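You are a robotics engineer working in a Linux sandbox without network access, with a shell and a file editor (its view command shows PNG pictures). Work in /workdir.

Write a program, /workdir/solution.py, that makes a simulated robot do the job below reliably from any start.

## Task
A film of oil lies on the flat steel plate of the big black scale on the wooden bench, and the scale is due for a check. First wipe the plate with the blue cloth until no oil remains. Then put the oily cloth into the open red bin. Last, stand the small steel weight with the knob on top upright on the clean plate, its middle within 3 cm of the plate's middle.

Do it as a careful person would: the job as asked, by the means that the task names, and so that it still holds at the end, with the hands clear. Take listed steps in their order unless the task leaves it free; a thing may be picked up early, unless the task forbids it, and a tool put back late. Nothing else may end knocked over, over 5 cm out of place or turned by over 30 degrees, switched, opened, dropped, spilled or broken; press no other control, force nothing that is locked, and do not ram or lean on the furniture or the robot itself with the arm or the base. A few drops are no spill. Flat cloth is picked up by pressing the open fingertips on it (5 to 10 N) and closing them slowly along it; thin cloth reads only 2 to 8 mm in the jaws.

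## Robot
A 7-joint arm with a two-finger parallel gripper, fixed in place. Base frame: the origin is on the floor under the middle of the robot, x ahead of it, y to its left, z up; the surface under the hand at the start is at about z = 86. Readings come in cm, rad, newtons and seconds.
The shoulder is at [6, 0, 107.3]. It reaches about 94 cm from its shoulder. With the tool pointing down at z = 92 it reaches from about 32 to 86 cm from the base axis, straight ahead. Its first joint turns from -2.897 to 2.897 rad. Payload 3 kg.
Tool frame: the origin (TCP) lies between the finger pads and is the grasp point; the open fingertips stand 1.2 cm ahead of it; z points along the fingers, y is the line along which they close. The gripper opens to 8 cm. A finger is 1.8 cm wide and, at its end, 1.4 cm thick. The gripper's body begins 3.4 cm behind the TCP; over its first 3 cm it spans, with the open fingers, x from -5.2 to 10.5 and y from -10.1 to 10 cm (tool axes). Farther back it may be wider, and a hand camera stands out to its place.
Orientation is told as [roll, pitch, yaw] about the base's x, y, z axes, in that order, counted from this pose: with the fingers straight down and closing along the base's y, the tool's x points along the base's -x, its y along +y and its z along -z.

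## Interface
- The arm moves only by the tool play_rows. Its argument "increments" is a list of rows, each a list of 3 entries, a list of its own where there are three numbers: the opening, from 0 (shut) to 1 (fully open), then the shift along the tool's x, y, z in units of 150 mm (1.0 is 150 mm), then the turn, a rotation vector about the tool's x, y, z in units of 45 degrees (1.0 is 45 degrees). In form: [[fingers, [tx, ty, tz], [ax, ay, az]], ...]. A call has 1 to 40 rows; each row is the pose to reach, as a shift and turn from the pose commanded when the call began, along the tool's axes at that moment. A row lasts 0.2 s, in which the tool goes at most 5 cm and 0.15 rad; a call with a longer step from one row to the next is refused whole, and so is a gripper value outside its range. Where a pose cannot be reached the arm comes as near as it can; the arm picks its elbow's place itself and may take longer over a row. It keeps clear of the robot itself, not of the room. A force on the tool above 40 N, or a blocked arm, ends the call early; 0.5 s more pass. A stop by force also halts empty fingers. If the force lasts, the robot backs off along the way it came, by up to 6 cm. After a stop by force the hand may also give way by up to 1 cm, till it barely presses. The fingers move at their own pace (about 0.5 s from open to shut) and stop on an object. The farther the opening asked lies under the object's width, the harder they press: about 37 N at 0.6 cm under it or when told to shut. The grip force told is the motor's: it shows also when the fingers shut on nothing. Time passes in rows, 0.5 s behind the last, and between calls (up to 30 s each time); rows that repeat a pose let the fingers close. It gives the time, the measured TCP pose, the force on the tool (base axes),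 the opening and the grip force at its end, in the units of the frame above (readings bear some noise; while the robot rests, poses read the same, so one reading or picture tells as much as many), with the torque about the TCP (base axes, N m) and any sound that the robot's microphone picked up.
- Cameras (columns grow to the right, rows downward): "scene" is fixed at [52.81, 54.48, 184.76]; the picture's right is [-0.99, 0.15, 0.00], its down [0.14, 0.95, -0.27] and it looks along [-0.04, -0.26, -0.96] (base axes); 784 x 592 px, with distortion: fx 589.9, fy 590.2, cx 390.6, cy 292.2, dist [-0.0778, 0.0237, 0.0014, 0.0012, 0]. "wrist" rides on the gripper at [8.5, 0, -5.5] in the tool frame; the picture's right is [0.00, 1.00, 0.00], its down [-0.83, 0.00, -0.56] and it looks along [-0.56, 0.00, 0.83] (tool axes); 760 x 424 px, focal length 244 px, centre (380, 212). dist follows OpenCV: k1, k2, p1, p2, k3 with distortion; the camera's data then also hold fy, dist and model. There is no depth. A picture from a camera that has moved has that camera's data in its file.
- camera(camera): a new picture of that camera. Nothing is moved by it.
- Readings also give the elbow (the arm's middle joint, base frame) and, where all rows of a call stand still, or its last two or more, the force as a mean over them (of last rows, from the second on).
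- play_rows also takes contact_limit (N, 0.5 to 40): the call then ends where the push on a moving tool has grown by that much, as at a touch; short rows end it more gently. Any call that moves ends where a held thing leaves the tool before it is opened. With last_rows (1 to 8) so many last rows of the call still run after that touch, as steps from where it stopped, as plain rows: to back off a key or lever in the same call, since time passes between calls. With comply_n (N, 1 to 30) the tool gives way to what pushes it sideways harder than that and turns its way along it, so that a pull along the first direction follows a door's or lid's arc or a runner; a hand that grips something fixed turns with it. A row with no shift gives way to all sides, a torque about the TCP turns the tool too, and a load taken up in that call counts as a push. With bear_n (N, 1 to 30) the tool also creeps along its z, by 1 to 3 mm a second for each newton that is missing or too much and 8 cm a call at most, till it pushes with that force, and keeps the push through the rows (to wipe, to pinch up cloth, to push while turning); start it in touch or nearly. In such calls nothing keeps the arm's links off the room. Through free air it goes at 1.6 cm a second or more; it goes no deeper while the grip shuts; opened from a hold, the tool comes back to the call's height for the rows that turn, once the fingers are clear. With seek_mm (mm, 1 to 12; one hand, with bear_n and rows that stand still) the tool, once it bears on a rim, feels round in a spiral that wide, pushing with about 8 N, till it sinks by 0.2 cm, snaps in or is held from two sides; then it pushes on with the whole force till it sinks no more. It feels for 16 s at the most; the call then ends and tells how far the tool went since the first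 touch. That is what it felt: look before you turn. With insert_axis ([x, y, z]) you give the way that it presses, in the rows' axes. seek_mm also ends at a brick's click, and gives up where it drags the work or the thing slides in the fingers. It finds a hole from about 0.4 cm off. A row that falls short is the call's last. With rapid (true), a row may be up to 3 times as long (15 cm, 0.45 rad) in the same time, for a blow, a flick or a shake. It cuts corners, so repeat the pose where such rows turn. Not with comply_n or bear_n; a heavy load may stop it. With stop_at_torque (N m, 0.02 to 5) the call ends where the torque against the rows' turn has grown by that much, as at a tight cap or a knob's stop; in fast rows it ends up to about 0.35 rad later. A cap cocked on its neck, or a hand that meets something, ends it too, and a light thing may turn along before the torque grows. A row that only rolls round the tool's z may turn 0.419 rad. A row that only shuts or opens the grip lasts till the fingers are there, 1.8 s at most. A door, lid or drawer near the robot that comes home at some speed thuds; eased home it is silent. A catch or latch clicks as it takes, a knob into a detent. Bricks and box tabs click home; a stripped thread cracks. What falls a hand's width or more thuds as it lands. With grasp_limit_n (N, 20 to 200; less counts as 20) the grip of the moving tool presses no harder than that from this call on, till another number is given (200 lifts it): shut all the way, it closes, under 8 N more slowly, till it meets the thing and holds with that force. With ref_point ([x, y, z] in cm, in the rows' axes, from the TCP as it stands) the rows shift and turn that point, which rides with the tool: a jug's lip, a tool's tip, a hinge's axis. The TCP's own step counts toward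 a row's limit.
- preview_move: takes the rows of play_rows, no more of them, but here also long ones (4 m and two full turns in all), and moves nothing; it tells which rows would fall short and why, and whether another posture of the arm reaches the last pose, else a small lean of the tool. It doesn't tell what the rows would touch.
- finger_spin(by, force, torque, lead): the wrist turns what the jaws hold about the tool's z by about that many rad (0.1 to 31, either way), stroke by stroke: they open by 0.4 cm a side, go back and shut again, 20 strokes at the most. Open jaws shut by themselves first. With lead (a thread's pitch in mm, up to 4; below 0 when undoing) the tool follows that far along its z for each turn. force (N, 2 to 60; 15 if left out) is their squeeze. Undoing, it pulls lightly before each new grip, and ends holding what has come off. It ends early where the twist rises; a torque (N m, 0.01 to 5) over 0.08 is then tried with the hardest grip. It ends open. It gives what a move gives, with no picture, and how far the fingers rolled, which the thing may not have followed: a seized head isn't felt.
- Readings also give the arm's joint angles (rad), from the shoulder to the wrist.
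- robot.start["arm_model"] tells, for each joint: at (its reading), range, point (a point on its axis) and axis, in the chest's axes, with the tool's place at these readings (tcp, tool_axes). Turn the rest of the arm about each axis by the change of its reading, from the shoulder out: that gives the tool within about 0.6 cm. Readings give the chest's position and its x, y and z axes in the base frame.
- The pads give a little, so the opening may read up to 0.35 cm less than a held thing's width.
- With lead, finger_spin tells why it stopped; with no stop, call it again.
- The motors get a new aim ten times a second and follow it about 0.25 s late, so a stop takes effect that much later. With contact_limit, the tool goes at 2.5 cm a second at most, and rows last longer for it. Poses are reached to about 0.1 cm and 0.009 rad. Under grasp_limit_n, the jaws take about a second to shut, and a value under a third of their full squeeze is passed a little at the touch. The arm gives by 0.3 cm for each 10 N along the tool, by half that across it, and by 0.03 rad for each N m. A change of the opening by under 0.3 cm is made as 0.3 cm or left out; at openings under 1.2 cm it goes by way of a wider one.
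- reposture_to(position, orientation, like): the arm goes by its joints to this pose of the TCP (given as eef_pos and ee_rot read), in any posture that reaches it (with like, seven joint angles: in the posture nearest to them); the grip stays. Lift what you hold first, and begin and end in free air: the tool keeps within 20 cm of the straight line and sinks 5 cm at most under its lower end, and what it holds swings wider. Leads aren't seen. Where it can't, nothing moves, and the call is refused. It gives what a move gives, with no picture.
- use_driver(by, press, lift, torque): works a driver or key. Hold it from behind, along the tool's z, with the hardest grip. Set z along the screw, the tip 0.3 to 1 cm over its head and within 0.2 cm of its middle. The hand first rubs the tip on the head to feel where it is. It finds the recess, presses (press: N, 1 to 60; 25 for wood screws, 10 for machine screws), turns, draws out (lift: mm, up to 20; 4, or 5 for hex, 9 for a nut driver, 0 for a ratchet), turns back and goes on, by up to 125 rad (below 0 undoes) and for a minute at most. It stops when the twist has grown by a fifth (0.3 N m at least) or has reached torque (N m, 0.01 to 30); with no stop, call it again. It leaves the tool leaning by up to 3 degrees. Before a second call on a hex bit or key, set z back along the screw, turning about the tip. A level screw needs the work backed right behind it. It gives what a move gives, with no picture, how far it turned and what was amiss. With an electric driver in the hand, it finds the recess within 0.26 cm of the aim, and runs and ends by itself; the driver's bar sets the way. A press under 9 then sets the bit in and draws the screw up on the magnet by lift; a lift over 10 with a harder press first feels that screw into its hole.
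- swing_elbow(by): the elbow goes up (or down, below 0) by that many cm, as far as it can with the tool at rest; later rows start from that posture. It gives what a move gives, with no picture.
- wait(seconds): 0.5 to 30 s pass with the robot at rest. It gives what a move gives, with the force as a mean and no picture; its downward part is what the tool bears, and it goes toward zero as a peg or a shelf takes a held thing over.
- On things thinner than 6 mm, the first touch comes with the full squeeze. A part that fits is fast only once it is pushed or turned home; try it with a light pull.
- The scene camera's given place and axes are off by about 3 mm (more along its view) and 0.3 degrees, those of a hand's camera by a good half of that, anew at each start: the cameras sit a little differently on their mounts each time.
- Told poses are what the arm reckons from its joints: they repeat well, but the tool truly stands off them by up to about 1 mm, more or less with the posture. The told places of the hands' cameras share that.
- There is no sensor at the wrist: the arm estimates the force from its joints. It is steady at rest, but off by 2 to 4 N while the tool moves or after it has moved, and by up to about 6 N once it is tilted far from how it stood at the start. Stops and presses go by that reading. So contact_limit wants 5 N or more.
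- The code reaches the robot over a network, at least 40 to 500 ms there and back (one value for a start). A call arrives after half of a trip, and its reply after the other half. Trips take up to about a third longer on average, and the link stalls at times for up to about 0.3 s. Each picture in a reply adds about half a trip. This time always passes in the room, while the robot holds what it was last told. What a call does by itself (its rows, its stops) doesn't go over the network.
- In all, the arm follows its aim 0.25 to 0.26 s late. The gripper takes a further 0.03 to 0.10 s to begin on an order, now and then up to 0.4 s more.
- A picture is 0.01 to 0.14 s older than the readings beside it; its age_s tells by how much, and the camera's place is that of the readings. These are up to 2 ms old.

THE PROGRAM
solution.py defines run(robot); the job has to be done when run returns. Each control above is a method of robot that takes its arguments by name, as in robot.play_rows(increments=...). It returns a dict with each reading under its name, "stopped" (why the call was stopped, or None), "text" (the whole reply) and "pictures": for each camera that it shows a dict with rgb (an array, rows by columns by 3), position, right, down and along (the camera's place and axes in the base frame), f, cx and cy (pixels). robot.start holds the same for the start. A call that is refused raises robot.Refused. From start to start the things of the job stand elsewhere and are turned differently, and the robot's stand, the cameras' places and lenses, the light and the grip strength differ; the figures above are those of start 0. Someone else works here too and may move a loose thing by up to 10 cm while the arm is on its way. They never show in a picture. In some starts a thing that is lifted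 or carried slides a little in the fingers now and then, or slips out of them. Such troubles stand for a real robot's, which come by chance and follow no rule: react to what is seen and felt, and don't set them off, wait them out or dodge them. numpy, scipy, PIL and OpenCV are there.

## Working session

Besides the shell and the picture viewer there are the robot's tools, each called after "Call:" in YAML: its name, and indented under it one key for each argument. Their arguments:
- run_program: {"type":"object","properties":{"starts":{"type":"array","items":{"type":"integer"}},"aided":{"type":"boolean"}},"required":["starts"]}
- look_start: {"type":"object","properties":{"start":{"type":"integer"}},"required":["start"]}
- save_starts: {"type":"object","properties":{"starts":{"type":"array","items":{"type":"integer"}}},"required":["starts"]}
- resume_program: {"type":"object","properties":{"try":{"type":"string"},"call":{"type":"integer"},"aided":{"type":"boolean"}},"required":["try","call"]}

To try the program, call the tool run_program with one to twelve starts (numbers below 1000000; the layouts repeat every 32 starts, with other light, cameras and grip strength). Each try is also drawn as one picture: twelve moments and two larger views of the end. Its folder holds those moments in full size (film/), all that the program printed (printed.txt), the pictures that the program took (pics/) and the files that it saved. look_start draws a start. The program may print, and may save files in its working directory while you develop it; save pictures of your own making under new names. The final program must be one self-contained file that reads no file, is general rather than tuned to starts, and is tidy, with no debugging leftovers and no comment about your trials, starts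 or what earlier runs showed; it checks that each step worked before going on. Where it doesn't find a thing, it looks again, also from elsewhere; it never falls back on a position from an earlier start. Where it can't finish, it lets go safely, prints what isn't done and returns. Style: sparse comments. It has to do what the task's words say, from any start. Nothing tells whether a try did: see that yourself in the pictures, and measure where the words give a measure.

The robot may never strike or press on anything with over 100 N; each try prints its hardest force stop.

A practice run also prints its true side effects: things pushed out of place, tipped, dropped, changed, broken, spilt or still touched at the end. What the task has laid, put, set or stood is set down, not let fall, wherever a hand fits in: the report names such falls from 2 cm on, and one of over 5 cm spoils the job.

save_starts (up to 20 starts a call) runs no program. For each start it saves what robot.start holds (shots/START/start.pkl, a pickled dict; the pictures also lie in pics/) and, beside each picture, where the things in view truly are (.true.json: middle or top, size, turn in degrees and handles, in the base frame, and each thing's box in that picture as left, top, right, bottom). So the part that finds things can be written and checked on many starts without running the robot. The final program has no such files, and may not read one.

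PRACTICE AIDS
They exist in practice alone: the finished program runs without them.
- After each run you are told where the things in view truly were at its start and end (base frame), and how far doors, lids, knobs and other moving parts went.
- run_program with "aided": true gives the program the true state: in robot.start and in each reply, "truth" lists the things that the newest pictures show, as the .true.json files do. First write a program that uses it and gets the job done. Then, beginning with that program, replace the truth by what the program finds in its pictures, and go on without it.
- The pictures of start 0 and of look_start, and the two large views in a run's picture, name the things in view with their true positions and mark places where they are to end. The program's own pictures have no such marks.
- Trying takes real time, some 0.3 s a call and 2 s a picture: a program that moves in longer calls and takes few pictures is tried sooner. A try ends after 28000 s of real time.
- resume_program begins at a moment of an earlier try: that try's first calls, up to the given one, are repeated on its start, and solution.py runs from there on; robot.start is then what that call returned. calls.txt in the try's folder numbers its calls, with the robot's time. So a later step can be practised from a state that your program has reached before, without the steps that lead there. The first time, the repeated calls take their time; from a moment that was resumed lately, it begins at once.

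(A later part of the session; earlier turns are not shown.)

Call:
run_program:
  starts: [219,218,201]

```text
start 219: the program ran to its end; ended at 164 s after 62 calls; force stops 0; side effects: none; picture: runs/011_start219/film.png
truly, at the start (base frame, cm): microfiber cloth middle [53.2, 50.8, 86.1], its own corners [[43.4, 61.1, 86.2], [42.9, 41.6, 86.1], [62.1, 40.9, 86.1], [63.1, 60.5, 86.1]], 100% lying open; reject bin middle [29.7, 57.1, 88.7], turned -86.0 degrees; check weight middle [67.4, 53.9, 88.7], turned 111.0 degrees; postal scale pan top top [46.6, 21.0, 91.2], turned -90.0 degrees; postal scale tare button middle [31.3, 11.8, 89.1], slid to -0.0 (shut 0.0, open 0.2); postal scale pan middle [46.6, 21.0, 90.9], slid to 0.0 (shut -0.1, open 0.9); postal scale middle [43.1, 20.5, 87.7], turned -90.0 degrees; sensor housing middle [55.0, -10.0, 87.2], turned -107.0 degrees; sensor housing middle [55.0, -17.0, 87.2], turned -101.0 degrees; postal scale power switch middle [31.1, 30.4, 89.2], turned to -9.0 degrees (shut -9.0, open 9.0); insert press ram middle [80.0, 2.0, 113.6], slid to -0.0 (shut -0.2, open 7.2); idler wheel middle [55.0, -27.0, 86.8], turned -90.0 degrees
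truly, at the end (base frame, cm): microfiber cloth middle [29.2, 57.4, 88.3], its own corners [[27.6, 56.9, 86.4], [28.2, 51.5, 86.5], [27.4, 59.7, 86.4], [26.7, 60.8, 86.4]], 19% lying open; reject bin middle [29.7, 57.1, 88.7], turned -86.0 degrees; check weight middle [46.5, 21.0, 93.9], turned 57.0 degrees; postal scale pan top top [46.6, 21.0, 91.2], turned -90.0 degrees; postal scale pan middle [46.6, 21.0, 90.9], slid to 0.01 (shut -0.1, open 0.9); postal scale middle [43.1, 20.5, 87.7], turned -90.0 degrees; postal scale power switch middle [31.1, 30.4, 89.2], turned to -9.0 degrees (shut -9.0, open 9.0); postal scale tare button middle [31.3, 11.8, 89.1], slid to -0.0 (shut 0.0, open 0.2); insert press power switch middle [80.6, 13.5, 90.8], turned to -9.0 degrees (shut -9.0, open 9.0); insert press ram middle [80.0, 2.0, 113.6], slid to -0.0 (shut -0.2, open 7.2); sensor housing middle [55.0, -10.0, 87.2], turned -107.0 degrees; insert press sliding jig middle [77.7, 2.0, 88.2], slid to 0.0 (shut 0.0, open 10.0); hardware cabinet springs drawer middle [90.2, 26.0, 108.8], slid to 0.0 (shut 0.0, open 12.5); hardware cabinet clips drawer middle [90.2, 26.0, 102.0], slid to 0.0 (shut 0.0, open 12.5); nut middle [86.0, 36.5, 94.1], turned -90.0 degrees; washer middle [89.5, 26.0, 93.9], turned -90.0 degrees
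truly, parts that move: postal scale tare button slides from 0 (shut) to 2 (open) mm: -0 at the start, -0 to -0 on the way, -0 at the end; postal scale pan slides from -1 (shut) to 9 (open) mm: 0 at the start, 0 to 0.6 on the way, 0.1 at the end; postal scale power switch turns from -9 (shut) to 9 (open) degrees: -9 at the start, -9 to -9 on the way, -9 at the end; insert press ram slides from -2 (shut) to 72 (open) mm: -0 at the start, -0 to -0 on the way, -0 at the end; insert press power switch turns from -9 (shut) to 9 (open) degrees: -9 at the start, -9 to -9 on the way, -9 at the end; insert press sliding jig slides from 0 (shut) to 100 (open) mm: 0 at the start, 0 to 0 on the way, 0 at the end; color fan deck purple leaf turns from -80 (shut) to 80 (open) degrees: 42 at the start, 42 to 42 on the way, 42 at the end; color fan deck pink leaf turns from -80 (shut) to 80 (open) degrees: 30 at the start, 30 to 30 on the way, 30 at the end
in/out (np.float64(44.0), np.float64(0.0))
The plate is wiped, the cloth is in the bin and the weight stands on the plate.

start 218: the program ran to its end; ended at 151 s after 61 calls; force stops 0; side effects: none; picture: runs/011_start218/film.png
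truly, at the start (base frame, cm): microfiber cloth middle [66.5, -1.7, 86.1], its own corners [[66.8, 12.5, 86.2], [52.7, -0.9, 86.1], [65.8, -15.0, 86.1], [80.3, -1.8, 86.1]], 100% lying open; reject bin middle [49.9, 11.3, 88.7], turned -131.0 degrees; check weight middle [54.9, -8.0, 88.7], turned 106.0 degrees; postal scale pan top top [40.7, -18.1, 91.2], turned -135.0 degrees; postal scale pan middle [40.7, -18.1, 90.9], slid to 0.0 (shut -0.1, open 0.9); postal scale power switch middle [36.4, -0.5, 89.2], turned to -9.0 degrees (shut -9.0, open 9.0); postal scale middle [37.9, -15.9, 87.7], turned -135.0 degrees; color fan deck purple leaf middle [72.5, 15.6, 89.1], turned to 42.0 degrees (shut -80.0, open 80.0); disc magnet middle [82.0, -33.9, 107.6], turned -135.0 degrees; disc magnet middle [80.3, -35.7, 107.6], turned -135.0 degrees; color fan deck pink leaf middle [72.5, 16.9, 88.8], turned to 30.0 degrees (shut -80.0, open 80.0); disc magnet middle [78.5, -37.5, 107.6], turned -135.0 degrees; threaded insert middle [87.7, -28.3, 107.8], turned -135.0 degrees; magnifier lamp head middle [45.5, 32.8, 120.7], turned to 0.1 degrees (shut -45.0, open 45.0); color fan deck red leaf middle [72.7, 18.1, 88.4], turned to 18.0 degrees (shut -80.0, open 80.0); star knob middle [79.9, -35.3, 101.8], turned -51.0 degrees
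truly, at the end (base frame, cm): microfiber cloth middle [50.2, 10.9, 88.2], its own corners [[44.6, 8.6, 86.4], [51.1, 4.2, 87.4], [55.4, 12.5, 86.5], [50.7, 13.6, 86.5]], 23% lying open; reject bin middle [49.9, 11.3, 88.7], turned -131.0 degrees; check weight middle [40.5, -18.2, 93.9], turned 85.0 degrees; postal scale pan top top [40.7, -18.1, 91.2], turned -135.0 degrees; postal scale pan middle [40.7, -18.1, 90.9], slid to 0.01 (shut -0.1, open 0.9); postal scale middle [37.9, -15.9, 87.7], turned -135.0 degrees; postal scale power switch middle [36.4, -0.5, 89.2], turned to -9.0 degrees (shut -9.0, open 9.0); postal scale tare button middle [23.4, -13.8, 89.1], slid to -0.0 (shut 0.0, open 0.2); insert press power switch middle [59.4, -47.4, 90.8], turned to -9.0 degrees (shut -9.0, open 9.0); insert press ram middle [50.9, -55.1, 113.6], slid to -0.0 (shut -0.2, open 7.2); sensor housing middle [24.8, -46.0, 87.2], turned -152.0 degrees; insert press sliding jig middle [49.3, -53.5, 88.2], slid to 0.0 (shut 0.0, open 10.0); washer middle [72.1, -42.4, 93.9], turned -135.0 degrees; disc magnet middle [78.5, -37.5, 107.6], turned -135.0 degrees; disc magnet middle [80.3, -35.7, 107.6], turned -135.0 degrees; star knob middle [79.9, -35.3, 101.8], turned -51.0 degrees
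truly, parts that move: postal scale pan slides from -1 (shut) to 9 (open) mm: 0 at the start, 0 to 0.5 on the way, 0.1 at the end; postal scale power switch turns from -9 (shut) to 9 (open) degrees: -9 at the start, -9 to -9 on the way, -9 at the end; color fan deck purple leaf turns from -80 (shut) to 80 (open) degrees: 42 at the start, 42 to 42 on the way, 42 at the end; color fan deck pink leaf turns from -80 (shut) to 80 (open) degrees: 30 at the start, 30 to 30 on the way, 30 at the end; magnifier lamp head turns from -45 (shut) to 45 (open) degrees: 0.1 at the start, 0.1 to 0.1 on the way, 0.1 at the end; color fan deck red leaf turns from -80 (shut) to 80 (open) degrees: 18 at the start, 18 to 18 on the way, 18 at the end; postal scale tare button slides from 0 (shut) to 2 (open) mm: -0 at the start, -0 to -0 on the way, -0 at the end; insert press ram slides from -2 (shut) to 72 (open) mm: -0 at the start, -0 to -0 on the way, -0 at the end
in/out (np.float64(31.5), np.float64(0.0))
The plate is wiped, the cloth is in the bin and the weight stands on the plate.

start 201: the program ran to its end; ended at 164 s after 70 calls; force stops 0; side effects: none; picture: runs/011_start201/film.png
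truly, at the start (base frame, cm): microfiber cloth middle [48.2, 45.8, 86.1], its own corners [[38.4, 56.1, 86.2], [37.9, 36.6, 86.1], [57.1, 35.9, 86.1], [58.1, 55.5, 86.1]], 100% lying open; reject bin middle [28.7, 45.8, 88.7], turned 12.0 degrees; check weight middle [74.1, 26.3, 88.7], turned 3.0 degrees; postal scale pan top top [41.6, 16.0, 91.2], turned -90.0 degrees; postal scale pan middle [41.6, 16.0, 90.9], slid to 0.0 (shut -0.1, open 0.9); postal scale middle [38.1, 15.5, 87.7], turned -90.0 degrees; postal scale tare button middle [26.3, 6.8, 89.1], slid to -0.0 (shut 0.0, open 0.2); insert press ram middle [75.0, -3.0, 113.6], slid to -0.0 (shut -0.2, open 7.2); insert press lever middle [75.9, -8.8, 124.7], turned to -0.0 degrees (shut 0.0, open 75.0); postal scale power switch middle [26.1, 25.4, 89.2], turned to -9.0 degrees (shut -9.0, open 9.0); sensor housing middle [50.0, -15.0, 87.2], turned -107.0 degrees
truly, at the end (base frame, cm): microfiber cloth middle [28.1, 45.7, 88.2], its own corners [[27.3, 45.2, 86.4], [25.6, 47.4, 86.4], [29.2, 47.6, 86.4], [33.8, 43.9, 86.5]], 21% lying open; reject bin middle [28.7, 45.8, 88.7], turned 12.0 degrees; check weight middle [41.5, 16.0, 93.9], turned 123.0 degrees; postal scale pan top top [41.6, 16.0, 91.2], turned -90.0 degrees; postal scale pan middle [41.6, 16.0, 90.9], slid to 0.01 (shut -0.1, open 0.9); postal scale middle [38.1, 15.5, 87.7], turned -90.0 degrees; postal scale power switch middle [26.1, 25.4, 89.2], turned to -9.0 degrees (shut -9.0, open 9.0); insert press power switch middle [75.6, 8.5, 90.8], turned to -9.0 degrees (shut -9.0, open 9.0); insert press ram middle [75.0, -3.0, 113.6], slid to -0.0 (shut -0.2, open 7.2); sensor housing middle [50.0, -15.0, 87.2], turned -107.0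 degrees; insert press sliding jig middle [72.7, -3.0, 88.2], slid to 0.0 (shut 0.0, open 10.0); hardware cabinet springs drawer middle [85.2, 21.0, 108.8], slid to 0.0 (shut 0.0, open 12.5); hardware cabinet clips drawer middle [85.2, 21.0, 102.0], slid to 0.0 (shut 0.0, open 12.5); nut middle [81.0, 31.5, 94.1], turned -90.0 degrees; washer middle [84.5, 21.0, 93.9], turned -90.0 degrees; hardware cabinet washers drawer middle [85.2, 21.0, 95.2], slid to 0.0 (shut 0.0, open 12.5)
truly, parts that move: postal scale pan slides from -1 (shut) to 9 (open) mm: 0 at the start, 0 to 0.6 on the way, 0.1 at the end; postal scale tare button slides from 0 (shut) to 2 (open) mm: -0 at the start, -0 to -0 on the way, -0 at the end; insert press ram slides from -2 (shut) to 72 (open) mm: -0 at the start, -0 to -0 on the way, -0 at the end; insert press lever turns from 0 (shut) to 75 (open) degrees: -0 at the start, -0 to -0 on the way, -0 at the end; postal scale power switch turns from -9 (shut) to 9 (open) degrees: -9 at the start, -9 to -9 on the way, -9 at the end; insert press power switch turns from -9 (shut) to 9 (open) degrees: -9 at the start, -9 to -9 on the way, -9 at the end; color fan deck purple leaf turns from -80 (shut) to 80 (open) degrees: 42 at the start, 42 to 42 on the way, 42 at the end; color fan deck pink leaf turns from -80 (shut) to 80 (open) degrees: 30 at the start, 30 to 30 on the way, 30 at the end
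in/out (np.float64(43.0), np.float64(0.0))
The plate is wiped, the cloth is in the bin and the weight stands on the plate.
```

```bash
cd /workdir; ls; ls src dev runs | head -80; wc -l src/*.py; cat dev/build.sh
```

```text
dev
out
pics
runs
shots
solution.py
src
start0
dev:
aid1.py
aid2.py
build.sh
c1.py
common.py
e1.py
e2.py
e3.py
lib0.py
ms.py
o1.py
o2.py
o3.py
o4.py
o5.py
oil1.py
p1.py
s1.py
sheet.py
sol.py
t1.py
t2.py
t3.py
tab.py
w1.py
w2.py
w3.py
wd.py

runs:
003_start0
004_start28
005_start0
008_start14
008_start30
008_start9
009_start18
009_start26
009_start28
009_start3
010_start14
010_start18
010_start28
010_start9
011_start201
011_start218
011_start219

src:
10_head.py
20_see.py
30_weight.py
35_oil.py
40_arm.py
50_room.py
60_plan.py
70_job.py
99_dbg.py
   96 src/10_head.py
  191 src/20_see.py
  160 src/30_weight.py
   21 src/35_oil.py
  133 src/40_arm.py
  149 src/50_room.py
  133 src/60_plan.py
  368 src/70_job.py
   47 src/99_dbg.py
 1298 total
#!/bin/bash
cd /workdir; cat src/[0-9]*.py > dev/sol.py
```

```bash
cd /workdir; cat src/10_head.py src/20_see.py
```

```text
"""Wipe the oil off the scale, put the cloth into the bin, stand the weight on the plate.

Lengths are in cm, angles in rad, and places in the base frame.
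"""
from collections import namedtuple
from itertools import product

import cv2
import numpy as np
from scipy import ndimage, optimize, spatial
from scipy.spatial.transform import Rotation

BENCH = 86.0
PLATE_Z = BENCH + 5.2
PLATE_HALF = 11.5
PANEL_DEPTH = 8.5
BIN_HALF = np.array([8.0, 6.0])
BIN_Z = BENCH + 5.5
CLOTH_AREA = 400.0
CARRY_Z = BENCH + 21.0
HANDLE_DEPTH = 1.6
CLUTTER_Z = BENCH + 4.0
RADIUS, SHOULDER, TOP = 1.38, 3.45, 5.4
# The weight's outline as (height over its foot, radius).
PROFILE = np.array([(0, RADIUS), (SHOULDER, RADIUS), (3.8, 0.5), (4.42, 0.5), (4.8, 0.9), (TOP, 0.68)])
WEIGHT_MAYBE, WEIGHT_SURE = 0.22, 0.36
UP = np.array([0.0, 0.0, 1.0])

Rect = namedtuple("Rect", "xy yaw")
Cloth = namedtuple("Cloth", "xy places depth")
Wall = namedtuple("Wall", "xy normal")
Weight = namedtuple("Weight", "foot axis score")


class Failed(Exception):
    """A step could not be done."""


class Hindered(Exception):
    """An attempt went wrong, and another one may follow."""


def heading(angle):
    return np.array([np.cos(angle), np.sin(angle)])


def bearing(vector):
    return float(np.arctan2(vector[1], vector[0]))


def unit(vectors):
    return vectors / (np.linalg.norm(vectors, axis=-1, keepdims=True) + 1e-9)


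def turned(angle):
    return np.array([heading(angle), heading(angle + np.pi / 2)]).T


def wrapped(angle, period=2 * np.pi):
    return (angle + period / 2) % period - period / 2


def at_height(xy, z):
    xy = np.asarray(xy, float)[..., :2]
    return np.concatenate([xy, np.full(xy.shape[:-1] + (1,), float(z))], -1)


def grid(centre, half, step, yaw=0.0):
    """Square grid of places; the first index runs along the turned x axis."""
    ticks = np.arange(-round(half / step), round(half / step) + 1) * step
    return np.stack(np.meshgrid(ticks, ticks, indexing="ij"), -1) @ turned(yaw).T + centre[:2]


def box_corners(x, y, z):
    return np.array(list(product(x, y, z)), float)


def middle_of(weight):
    return weight.foot + TOP / 2 * weight.axis


def disc(radius):
    return cv2.getStructuringElement(cv2.MORPH_ELLIPSE, (2 * radius + 1,) * 2)


def morph(mask, operation, radius):
    return cv2.morphologyEx(mask.astype(np.uint8), operation, disc(radius)) > 0


def blur(image, sigma):
    return cv2.GaussianBlur(np.asarray(image, np.float32), (0, 0), sigma)


def ramp(value, low, high):
    return np.clip((value - low) / (high - low), 0, 1)


# ---------------------------------------------------------------- seeing

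class Shot:
    """A picture as log colour ratios, with its camera and the parts that the hand hides."""

    def __init__(self, picture, hand=None):
        self.camera = picture
        self.position = np.asarray(picture["position"], float)
        self.axes = np.array([picture[k] for k in ("right", "down", "along")], float)
        red, green, blue = np.moveaxis(np.log(blur(picture["rgb"], 0.7) + 4), -1, 0)
        self.warm = red - blue
        self.green = green - (red + blue) / 2
        self.light = (red + green + blue) / 3
        self.valid = np.ones(red.shape, bool)
        if hand is not None:
            self._hide_hand(*hand)
        woody = self.valid & (abs(self.warm - 0.62) < 0.33) & (abs(self.green - 0.09) < 0.08)
        self.wood_warm = float(np.median(self.warm[woody])) if woody.sum() > 500 else 0.6
        self.wood = (self.valid & (abs(self.warm - self.wood_warm - 0.1) < 0.38)
                     & (abs(self.green - 0.08) < 0.13))
        self.red = self.valid & (self.warm > 0.85) & (self.green < -0.35)
        self.blue = self.valid & (self.warm < self.wood_warm - 1.17) & (abs(self.green - 0.05) < 0.12)

    def _hide_hand(self, position, rotation, gap):
        hidden = np.zeros(self.valid.shape, np.uint8)
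        for side in (-1, 1):
            tip = box_corners((-1, 1), side * (gap / 2 + np.array([0, 1.5])), (1.3, -0.8))
            root = box_corners((-1.3, 1.3), side * (gap / 2 + np.array([0, 2.9])), (-2.3, -3.6))
            self.fill(hidden, np.vstack([tip, root]) @ rotation.T + position)
        self.fill(hidden, box_corners((-2, 2), (-11, 11), (-3.4, -7)) @ rotation.T + position)
        self.valid = ~morph(hidden, cv2.MORPH_DILATE, 5)

    def pixels(self, points):
        camera = self.camera
        local = (np.asarray(points, float) - self.position) @ self.axes.T
        depth = np.maximum(local[..., 2], 1e-3)
        x, y = np.clip(local[..., 0] / depth, -9, 9), np.clip(local[..., 1] / depth, -9, 9)
        if camera.get("dist") is not None:
            k1, k2, p1, p2, k3 = camera["dist"]
            r = np.minimum(x * x + y * y, 1.5)
            gain = 1 + k1 * r + k2 * r ** 2 + k3 * r ** 3
            x, y = (x * gain + 2 * p1 * x * y + p2 * (r + 2 * x * x),
                    y * gain + 2 * p2 * x * y + p1 * (r + 2 * y * y))
        return np.stack([camera["f"] * x + camera["cx"],
                         camera.get("fy", camera["f"]) * y + camera["cy"]], -1).astype(np.float32)

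    def sample(self, points, *images):
        """The images' values at these places; zero outside the picture."""
        where = self.pixels(points)
        shape, count = where.shape[:-1], where.size // 2
        where = np.resize(where, (-(-count // 1024), 1024, 2))
        values = [cv2.remap(np.asarray(image, np.float32), where, None, cv2.INTER_LINEAR)
                  .ravel()[:count].reshape(shape) for image in images]
        return values[0] if len(values) == 1 else values

    def fill(self, canvas, points):
        hull = cv2.convexHull(np.round(self.pixels(points) * 16).astype(np.int32))
        cv2.fillConvexPoly(canvas, hull, 1, shift=4)
        return canvas


def plate_scores(shot, centre, half, step, yaw):
    """For each place, how much it looks like the middle of a plain grey square turned by yaw."""
    places = grid(centre, half + PLATE_HALF + 2, step, yaw)
    warm, green, light, valid = shot.sample(
        at_height(places, PLATE_Z), shot.warm, shot.green, shot.light, shot.valid)
    valid = morph(valid > 0.99, cv2.MORPH_ERODE, 1)
    slopes = [np.hypot(np.gradient(warm, step, axis=k), np.gradient(light, step, axis=k)) * valid
              for k in (0, 1)]
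    steel = (1 - ramp(abs(warm - shot.wood_warm + 0.53), 0.28, 0.42)) * (abs(green) < 0.08)
    plain = np.where(valid, steel * (1 - ramp(np.maximum(*slopes), 0.12, 0.3)), 0.6)
    reach = round(PLATE_HALF / step)
    span = 2 * round((PLATE_HALF - 1.2) / step) + 1
    inside = ndimage.uniform_filter(plain, span, mode="constant")
    sides = []
    for k in (0, 1):
        line = ndimage.uniform_filter1d(np.tanh(slopes[k] / 0.25), span, 1 - k, mode="constant")
        sides += [np.roll(line, reach, k), np.roll(line, -reach, k)]
    score = inside ** 3 * np.mean(np.sqrt(np.maximum(sides, 0)), 0) ** 2
    keep = (slice(reach + 2, -reach - 2),) * 2
    return score[keep], places[keep]


def find_plate(shot, near, within):
    """The plate's middle, with the yaw pointing away from the scale's panel."""
    def best(centre, half, step, yaws):
        found = []
        for yaw in yaws:
            score, places = plate_scores(shot, centre, half, step, yaw)
            found.append((score.max(), yaw, places.reshape(-1, 2)[score.argmax()]))
        return max(found, key=lambda entry: entry[0])

    _, yaw, xy = best(near, within, 0.5, np.radians(np.arange(0, 90, 3)))
    score, yaw, xy = best(xy, 1.5, 0.25, yaw + np.radians(np.arange(-3, 4)))
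    band = box_corners(-PLATE_HALF - np.arange(2, 7), np.arange(-10, 11), [0])[:, :2]
    yaws = yaw + np.arange(4) * np.pi / 2
    wood, valid = np.mean([shot.sample(at_height(band @ turned(a).T + xy, BENCH + 3), shot.wood, shot.valid)
                           for a in yaws], -1).T
    if score < 0.3 or wood.sum() < 0.25 * valid.sum():
        return None
    return Rect(xy, wrapped(yaws[np.argmax(valid - wood)]))


def patches(mask, least):
    labels, count = ndimage.label(mask)
    sizes = np.bincount(labels.ravel(), minlength=count + 1)
    return [labels == k for k in range(1, count + 1) if sizes[k] >= least]


def find_bin(shot, near, within):
    """Fit the bin's outline to the red parts of the picture; what is hidden or blue is left out."""
    step = 0.5
    places = grid(near, within + 12, step)
    red = shot.sample(at_height(places, BIN_Z - 2), shot.red) > 0.5
    vote = np.where(shot.red, 1.0, np.where(shot.valid & ~shot.blue, -1.0, 0.0)).astype(np.float32)
    corners = box_corners(BIN_HALF[0] * np.array([-1, 1]), BIN_HALF[1] * np.array([-1, 1]), (BENCH, BIN_Z))

    def outline(pose):
        points = corners.copy()
        points[:, :2] = corners[:, :2] @ turned(pose[2] / 8).T + pose[:2]
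        return shot.fill(np.zeros(vote.shape, np.uint8), points)

    def misfit(pose):
        return -cv2.sumElems(cv2.copyTo(vote, outline(pose)))[0]

    found = []
    for patch in patches(morph(red, cv2.MORPH_OPEN, 1), 50 / step ** 2):
        starts = [np.r_[places[patch].mean(0), 8 * yaw] for yaw in np.arange(8) * np.pi / 8]
        for start in sorted(starts, key=misfit)[:3]:
            pose = optimize.minimize(misfit, start, method="Nelder-Mead", options=dict(
                initial_simplex=np.vstack([start, start + 1.5 * np.eye(3)]), xatol=0.05, fatol=2)).x
            inside = outline(pose) > 0
            around = morph(inside, cv2.MORPH_DILATE, 6) & ~inside
            hits, misses = (vote[inside] > 0).sum(), (vote[inside] < 0).sum()
            whole = cv2.contourArea(cv2.convexHull(shot.pixels(corners + np.r_[pose[:2], 0])))
            if hits > 5 * misses and hits > 0.35 * whole and shot.red[around].mean() < 0.2:
                found.append(((hits - misses) / whole, Rect(pose[:2], pose[2] / 8)))
    return max(found, key=lambda entry: entry[0])[1] if found else None


def find_cloth(shot, near, within, room):
    """The blue patch of about the cloth's size that lies among the things on the bench."""
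    step = 0.4
    places = grid(near, within + 16, step)
    blue, valid, wood, green, warm = shot.sample(
        np.dstack([places, room.ground(places)]), shot.blue, shot.valid, shot.wood, shot.green, shot.warm)
    found = []
    for patch in patches(morph(blue > 0.5, cv2.MORPH_OPEN, 2), 45 / step ** 2):
        area = patch.sum() * step ** 2
        ring = morph(patch, cv2.MORPH_DILATE, 6) & ~morph(patch, cv2.MORPH_DILATE, 2)
        seen = ring & (valid > 0.99)
        if area > 1.3 * CLOTH_AREA or seen.sum() < 0.5 * ring.sum() or np.median(green[patch]) < -0.035:
            continue
        plain = ((wood > 0.5) | (warm > -0.2))[seen].mean()
        if plain > 0.7:
            found.append((plain * area * (0.3 + wood[seen].mean()), patch))
    if not found:
        return None
    _, patch = max(found, key=lambda entry: entry[0])
    return Cloth(places[patch].mean(0), places[patch], step * ndimage.distance_transform_edt(patch)[patch])


def find_wall(shot, near, within):
    """The line along which the tall drawer cabinet stands on the bench."""
    step = 0.25
    places = grid(near, within, step)
    away = places - shot.position[:2]
    away /= np.linalg.norm(away, axis=-1, keepdims=True) + 1e-6
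    frame = shot.valid & (shot.warm < shot.wood_warm - 0.95) & (abs(shot.green + 0.06) < 0.085)
    foot = shot.sample(at_height(places, BENCH), frame) > 0.5
    for back in (1.0, 2.5):
        foot &= shot.sample(at_height(places - back * away, BENCH), shot.wood) > 0.5
    points = places[foot]
    best = (0, None, None)
    for angle in np.radians(np.arange(0, 180, 0.5)) if len(points) else ():
        across = points @ heading(angle)
        cells = np.floor((across - across.min()) / 0.5).astype(int)
        middle = across.min() + 0.5 * (np.convolve(np.bincount(cells), [1, 1]).argmax())
        on_line = abs(across - middle) < 0.6
        length = len(np.unique(np.round(points[on_line] @ heading(angle + np.pi / 2))))
        if length + 1e-3 * on_line.sum() > best[0]:
            best = (length + 1e-3 * on_line.sum(), angle, on_line)
    if best[0] < 22:
        return None
    line = points[best[2]]
    xy = line.mean(0)
    normal = np.linalg.svd(line - xy, full_matrices=False)[2][1]
    normal *= -np.sign(normal @ xy)
    return Wall(xy + 0.4 * normal, normal)
```

```bash
cd /workdir; cat src/70_job.py src/99_dbg.py
```

```text
# ---------------------------------------------------------------- the job

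class Job:
    def __init__(self, robot):
        self.robot = robot
        self.arm = Arm(robot)
        self.room = Room(self.arm)
        self.overview = Shot(robot.start["pictures"]["scene"])
        self.cloth_xy = None

    def on_plate(self, x, y, z=PLATE_Z):
        plate = self.room.plate
        return at_height(plate.xy + turned(plate.yaw) @ [x, y], z)

    def over_plate(self, x, y, z):
        place = self.on_plate(x, y, z)
        return pose_of(place, self.arm.within_roll(self.room.plate.yaw, place))

    def go(self, goal, **options):
        stopped = self.arm.follow(self.room.route(goal, max(self.arm.gap, 3.0)), **options)
        if stopped:
            raise Hindered(stopped)

    def first_reachable(self, poses):
        return next((pose for pose in poses if self.arm.reaches([pose])), None)

    def touch_down(self, pose, limit):
        """Lower the hand toward the pose until it bears; a stop high above it has to repeat itself."""
        for _ in range(4):
            before = self.arm.position[2]
            stopped = self.arm.follow([shifted(pose, -1.5 * UP)], step=0.35, contact_limit=limit)
            if not stopped or "left the tool" in stopped:
                return False
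            if self.arm.position[2] < pose[2] + 0.4 or before - self.arm.position[2] < 0.35:
                return True
        return False

    # ------------------------------------------------------------ looking

    def survey(self):
        arm, room = self.arm, self.room
        for _ in range(4):
            room.plate = find_plate(self.overview, arm.shoulder, 80)
            if room.plate:
                break
            pose = arm.pose
            pose[:2], pose[3] = turned(-0.45) @ (pose[:2] - arm.shoulder[:2]) + arm.shoulder[:2], pose[3] - 0.45
            arm.swing_to(pose)
            self.overview = arm.look("scene")
        else:
            raise Failed("the scale was not found")
        room.bin = find_bin(self.overview, room.plate.xy, 50)
        room.wall = find_wall(self.overview, room.plate.xy, 60)
        cloth = find_cloth(self.overview, room.plate.xy, 45, room)
        self.cloth_xy = cloth and cloth.xy
        arm.swing_to(self.over_plate(-2, 0, BENCH + 26))
        shot = arm.look()
        self.update_plate(shot)
        self.update_wall(shot, room.plate.xy)
        room.weight = next(iter(self.weights_from_above(self.overview, WEIGHT_SURE)), None)

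    def weights_from_above(self, shot, least):
        return [weight for weight in find_weights(shot, self.on_plate(12, 14), 34, self.room, 3) if weight.score > least]

    def update_plate(self, shot):
        old, plate = self.room.plate, find_plate(shot, self.room.plate.xy, 12)
        if plate:
            self.room.plate = Rect(plate.xy, old.yaw + wrapped(plate.yaw - old.yaw, np.pi / 2))

    def update_wall(self, shot, near):
        wall, old = find_wall(shot, near, 45), self.room.wall
        if wall and (old is None or old.normal @ wall.normal > 0.99 and abs((wall.xy - old.xy) @ old.normal) < 3):
            self.room.wall = wall

    def look_from_above(self):
        self.go(self.over_plate(0, -8, BENCH + 24))
        self.overview = self.arm.look("scene")
        return self.overview

    def look_at(self, place, distance, turn):
        room = self.room
        target = at_height(place, room.ground(place[:2]) + 2)
        known = room.wall
        # Where the cabinet has not been seen, it may stand right behind the target.
        room.wall = known or Wall(target[:2] + 3 * heading(room.plate.yaw), -heading(room.plate.yaw))
        try:
            pose = self.first_reachable(view_poses(room, target, distance, turn))
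            if pose is None:
                return None
            self.go(pose)
        finally:
            room.wall = known
        shot = self.arm.look()
        self.update_wall(shot, place)
        return shot

    def search(self, hint, from_above, close_up, distance):
        """Look with the hand's camera at the hint, then where the scene camera suggests, then all over.

        close_up(shot, place) gives the thing, its place and whether it is sure, or nothing.
        """
        def places():
            if hint is not None:
                yield hint
            yield from from_above(self.look_from_above())
            for x, y in ((24, 22), (24, 0), (20, 40), (4, 28), (0, 0), (4, -22)):
                yield self.on_plate(x, y)

        self.arm.opening = 1.0
        for turn in (0.0, 0.8):
            for place in places():
                for _ in range(2):
                    shot = self.look_at(place, distance, turn)
                    found = shot and close_up(shot, place)
                    if not found:
                        break
                    thing, seen_at, sure = found
                    if sure and np.linalg.norm(seen_at[:2] - place[:2]) < 5:
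                        return thing, shot
                    place = seen_at
        return None, None

    # ------------------------------------------------------------ the cloth

    def find_cloth(self):
        def from_above(shot):
            cloth = find_cloth(shot, self.room.plate.xy, 45, self.room)
            return [cloth.xy] if cloth else []

        def close_up(shot, place):
            cloth = find_cloth(shot, place, 14, self.room)
            return cloth and (cloth, cloth.xy, True)

        cloth, shot = self.search(self.cloth_xy, from_above, close_up, 30)
        if cloth is None:
            raise Failed("the cloth was not found")
        self.cloth_xy = cloth.xy
        return cloth, shot

    def holds_cloth(self):
        return 0.12 < self.arm.gap < 2.5 and self.arm.opening == 0

    def take_cloth(self, cloth, shot):
        arm, room = self.arm, self.room
        room.map_clutter(cloth.xy, [self.overview, shot], lambda view: view.blue)
        pose, gap = next((entry for entry in pinch_poses(room, cloth) if arm.reaches(entry[:1])), (None, None))
        if pose is None:
            raise Hindered("the cloth cannot be reached")
        arm.opening = gap / 8
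        self.go(shifted(pose, 10 * UP))
        near = arm.look()
        blue, valid = near.sample(np.c_[cloth.places, room.ground(cloth.places)], near.blue, near.valid)
        if blue.sum() < 0.8 * valid.sum():
            raise Hindered("the cloth is not where it was seen")
        arm.follow([shifted(pose, 3 * UP)], step=2.0)
        self.touch_down(pose, 6)
        arm.set_fingers(*[gap] * 4, bear_n=7)
        arm.set_fingers(*np.linspace(gap, 0, 14), 0, 0, bear_n=7)
        arm.follow([raised(arm.pose, max(CARRY_Z, pose[2] + 16))], step=2.5)
        if not self.holds_cloth():
            raise Hindered("the cloth did not stay in the fingers")

    def with_cloth(self, action):
        """Do something with the cloth in hand, picking it up again if it gets lost."""
        for _ in range(6):
            try:
                if not self.holds_cloth():
                    self.take_cloth(*self.find_cloth())
                return action()
            except Hindered as trouble:
                print("Trying again:", trouble)
                self.cloth_xy = self.arm.position[:2]
                self.arm.follow([raised(self.arm.pose, max(CARRY_Z, self.arm.position[2]))], step=2.0)
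        raise Failed("the cloth could not be handled")

    def oil_left(self):
        """Oily places on the plate, as seen past the hanging cloth from one side or both."""
        shots = []
        for side in (19, -19):
            self.go(self.over_plate(-2, side, CARRY_Z + 3))
            shots.append(self.arm.look())
            oil = find_oil(shots, self.room.plate)
            if oil is not None and not len(oil):
                break
        return oil

    def wipe_round(self, centre):
        """Two crossed sets of strokes over a square of the plate."""
        arm = self.arm
        ticks = np.linspace(-6.5, 6.5, 6)
        strokes = np.array([(end * (-1) ** k, line) for k, line in enumerate(ticks) for end in (-6.5, 6.5)])
        path = np.clip(np.vstack([strokes, strokes[1:, ::-1] * [1, -1]]) + centre, -8.5, 8.5)
        self.go(self.over_plate(*path[0], CARRY_Z))
        self.go(self.over_plate(*path[0], PLATE_Z + 4.5))
        if not self.touch_down(self.over_plate(*path[0], PLATE_Z + 1.8), 6):
            raise Hindered("the cloth did not meet the plate")
        stopped = arm.follow([self.over_plate(*xy, arm.position[2]) for xy in path[1:]], step=1.8, bear_n=7)
        if stopped or not self.holds_cloth():
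            raise Hindered(stopped or "the cloth slipped out")
        self.go(raised(arm.pose, CARRY_Z))

    def wipe_plate(self):
        centre = np.zeros(2)
        for _ in range(4):
            self.with_cloth(lambda: self.wipe_round(centre))
            oil = self.with_cloth(self.oil_left)
            if oil is not None:
                if not len(oil):
                    return
                centre = np.clip((oil.mean(0) - self.room.plate.xy) @ turned(self.room.plate.yaw), -5, 5)
        print("Not certain: faint marks still show on the plate after four rounds of wiping.")

    def see_bin(self):
        """Find the bin with the hand's camera from between it and the scale, else with the scene camera."""
        arm, room = self.arm, self.room
        for attempt in range(4):
            if room.bin is None or attempt:
                room.bin = find_bin(self.look_from_above(), room.plate.xy, 50) or room.bin
            place = room.bin.xy if room.bin else self.on_plate(-12, 30 * (-1) ** attempt)[:2]
            way = bearing(place - room.plate.xy)
            yaw = arm.facing(place) + wrapped(way + np.pi / 2 - arm.facing(place), np.pi)
            self.go(pose_of(at_height(place - 16 * heading(way) + 3 * heading(yaw), CARRY_Z + 4), yaw))
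            shot = arm.look()
            found = find_bin(shot, place, 16)
            room.bin = found or room.bin
            if room.bin and (attempt > 1 or found and np.linalg.norm(found.xy - place) < 4):
                return shot
        raise Failed("the bin was not found")

    def drop_cloth(self):
        arm = self.arm
        self.see_bin()
        pose = self.first_reachable(drop_poses(self.room))
        if pose is None:
            raise Failed("the bin cannot be reached")
        beside = arm.pose
        stopped = (arm.follow([np.r_[beside[:2], CARRY_Z, pose[3:]], raised(pose, CARRY_Z)], step=2.0)
                   or arm.follow([raised(pose, BIN_Z + 6)], step=1.5))
        if stopped:
            raise Hindered(stopped)
        arm.follow([pose], step=0.6, contact_limit=10)
        arm.set_fingers(1.4, 2.8, 2.8, 2.8)
        arm.follow([raised(pose, BIN_Z + 7), raised(pose, BIN_Z + 10), np.r_[beside[:2], CARRY_Z, pose[3:]]], step=2.0)

    def cloth_outside(self):
        """The cloth, if part of it lies outside the bin."""
        room = self.room
        self.arm.opening = 1.0
        shot = self.see_bin()
        places = grid(room.bin.xy, 20, 0.25)
        beyond = rect_distance(places, room.bin, BIN_HALF)
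        blue = morph(shot.sample(at_height(places, BIN_Z), shot.blue) > 0.5, cv2.MORPH_OPEN, 1)
        inside = [patch for patch in patches(blue, 100) if (beyond[patch] < 0).any()]
        return sum((beyond[patch] < 0).sum() for patch in inside) / 16, sum((beyond[patch] > 0.6).sum() for patch in inside) / 16

    def bin_cloth(self):
        self.with_cloth(self.drop_cloth)
        print("in/out", self.cloth_outside())

    # ------------------------------------------------------------ the weight

    def find_weight(self, hint):
        def from_above(shot):
            return [middle_of(weight) for weight in self.weights_from_above(shot, WEIGHT_MAYBE)]

        def close_up(shot, place):
            return next(((weight, middle_of(weight), weight.score > WEIGHT_SURE)
                         for weight in find_weights(shot, place, 14, self.room) if weight.score > WEIGHT_MAYBE), None)

        weight, shot = self.search(hint, from_above, close_up, 21)
        if weight is None:
            raise Failed("the weight was not found")
        return weight, shot

    def plan_for(self, weight, shot):
        room = self.room
        cover = middle_of(weight) + box_corners((-3, 3), (-3, 3), (-2, 3))
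        room.map_clutter(weight.foot, [self.overview, shot],
                         lambda view: view.fill(np.zeros(view.wood.shape, np.uint8), cover) > 0)
        plans = list(standing_plans(room, weight))
        if weight.axis[2] < 0.5:
            plans += laying_plans(room, weight)
        for plan in sorted(plans, key=lambda entry: entry.cost):
            if plan.cost < UNSAFE + 10 and self.arm.reaches([drawn_back(plan.grip, 7), plan.grip, plan.put]):
                return plan
        raise Hindered("the weight cannot be reached")

    def take_weight(self, weight, shot, plan):
        arm = self.arm
        arm.opening = plan.gap / 8
        self.go(drawn_back(plan.grip, 7))
        near = arm.look()
        if track_weight([near], weight, self.room).score < WEIGHT_MAYBE:
            raise Hindered("the weight is not where it was seen")
        change = middle_of(track_weight([shot, near], weight, self.room)) - middle_of(weight)
        if np.linalg.norm(change) > 0.8:
            raise Hindered("the weight has moved")
        grip = shifted(plan.grip, change)
        arm.follow([drawn_back(grip, 4)], step=1.5)
        arm.follow([grip], step=0.6, contact_limit=8)
        if np.linalg.norm(arm.position - grip[:3]) < 0.6:
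            arm.set_fingers(plan.width + 0.7, 0, 0)
            if arm.gap > 2.2:
                return
        arm.set_fingers(plan.gap, plan.gap)
        arm.follow([drawn_back(grip, 7)], step=1.5)
        raise Hindered("the fingers missed the weight")

    def put_weight(self, plan, floor):
        arm = self.arm
        self.room.weight = None
        here = arm.pose
        clear = raised(drawn_back(here, 3), PLATE_Z + max(here[2] - floor, 2.6) + 2.5)
        stopped = (arm.follow([drawn_back(here, 3), clear], step=1.5)
                   or arm.follow(self.room.route(shifted(plan.put, 2.5 * UP), arm.gap), step=2.5))
        if arm.gap < 0.8:
            raise Hindered("the weight slipped out")
        if stopped:
            self.go(shifted(plan.put, 4 * UP), step=1.5)
        self.touch_down(plan.put, 5)
        arm.set_fingers(min(arm.gap + 0.7, 8), plan.gap, plan.gap)
        arm.follow([drawn_back(arm.pose, 8)], step=2.0)

    def stand_weight(self):
        arm, room = self.arm, self.room
        self.overview = arm.look("scene")
        hint = room.weight and middle_of(room.weight)
        for _ in range(10):
            try:
                weight, shot = self.find_weight(hint)
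                room.weight, hint = weight, middle_of(weight)
                if weight.axis[2] > 0.5 and np.linalg.norm(weight.foot[:2] - room.plate.xy) < 1.8:
                    return
                plan = self.plan_for(weight, shot)
                self.take_weight(weight, shot, plan)
                hint = None
                self.put_weight(plan, room.ground(middle_of(weight)))
                hint = self.on_plate(0, 0)
            except Hindered as trouble:
                print("Trying again:", trouble)
                if hint is None:
                    hint = arm.position
                    self.robot.wait(seconds=2)
        raise Failed("the weight does not stand on the plate")

    def let_go(self):
        """Lower whatever is held onto what lies below it, open the fingers and rise."""
        arm = self.arm
        if arm.opening == 0 and arm.gap > 0.12:
            self.touch_down(raised(arm.pose, self.room.ground(arm.position) + 2.5), 6)
            arm.set_fingers(5.6, 5.6, 5.6)
        arm.follow([raised(arm.pose, max(CARRY_Z, arm.position[2]))], step=1.5)


def run(robot):
    job = Job(robot)
    steps = [("finding the scale", job.survey), ("wiping the plate", job.wipe_plate),
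             ("putting the cloth into the bin", job.bin_cloth), ("standing the weight on the plate", job.stand_weight)]
    for k, (_, step) in enumerate(steps):
        try:
            step()
        except (Failed, Hindered, robot.Refused) as trouble:
            print(f"Stopped: {trouble}. Not done: {'; '.join(name for name, _ in steps[k:])}.")
            job.let_go()
            return
    print("The plate is wiped, the cloth is in the bin and the weight stands on the plate.")

DBG=[]
import pickle
LOG=[]; VERB=[True]
def trace(arm,options):
    s=arm.state; LOG.append(dict(kind='move',t=s['time_s'],q=s['joint angles'],p=s['eef_pos'],rot=s['ee_rot'],gap=s['finger_gap'],F=s['force'],grip=s['gripper_force'],opt=options,stop=s['stopped']))
    with open('trace.txt','a') as f: print(len(LOG),s['time_s'],np.round(arm.pose,2).tolist(),'F',s['force'],'gap',s['finger_gap'],s['gripper_force'],'q',s['joint angles'],options or '',s['stopped'] or '',file=f)
def note(*a):
    with open('trace.txt','a') as f: print('#',*a,file=f)
TRUTH={}
def _look(self,camera='wrist'):
    r=self.robot.camera(camera=camera); tr=r.get('truth') or []
    tr=tr['things'] if isinstance(tr,dict) else tr
    if tr and not any(t['name']=='check weight' for t in tr): TRUTH.pop('check weight',None)
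    TRUTH.update({t['name']:t for t in tr})
    hand=(self.position,self.rotation,self.gap) if camera=='wrist' else None
    LOG.append(dict(kind='pic',pic=r['pictures'][camera],hand=hand,truth=dict(TRUTH)))
    note('pic',camera,sum(e['kind']=='pic' for e in LOG)-1)
    return Shot(r['pictures'][camera],hand)
Arm.look=_look
def _wrap(cls,name,fmt):
    f=getattr(cls,name)
    def g(*a,**k):
        r=f(*a,**k); note(name,fmt(r)); return r
    setattr(cls,name,g)
_r=lambda v:np.round(v,2).tolist()
def _gwrap(name,fmt):
    f=globals()[name]
    def g(*a,**k):
        r=f(*a,**k); note(name,fmt(r)); return r
    globals()[name]=g
_w=lambda w:(_r(middle_of(w)),_r(w.axis),round(w.score,2))
_tw=lambda:[TRUTH.get('check weight',{}).get(k) for k in('centre','tilt')]
if __name__!='sol':
    _gwrap('find_weights',lambda r:([_w(w) for w in r],_tw()))
    _gwrap('track_weight',lambda r:(_w(r),_tw()))
_wrap(Job,'plan_for',lambda p:(_r(p.cost),_r(p.grip),_r(p.put),p.width))
if __name__!='sol':
    _gwrap('find_plate',lambda r:r and (_r(r.xy),_r(r.yaw)))
    _gwrap('find_bin',lambda r:r and (_r(r.xy),_r(r.yaw)))
    _gwrap('find_wall',lambda r:r and (_r(r.xy),_r(r.normal)))
    _gwrap('find_cloth',lambda r:r and (_r(r.xy),len(r.places)*.16))
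    _gwrap('find_oil',lambda r:r if r is None else (len(r)/64,_r(r.mean(0)) if len(r) else ''))
_run=run
def run(robot):
    try: _run(robot)
    finally: pickle.dump(LOG,open('log.pkl','wb'))
```

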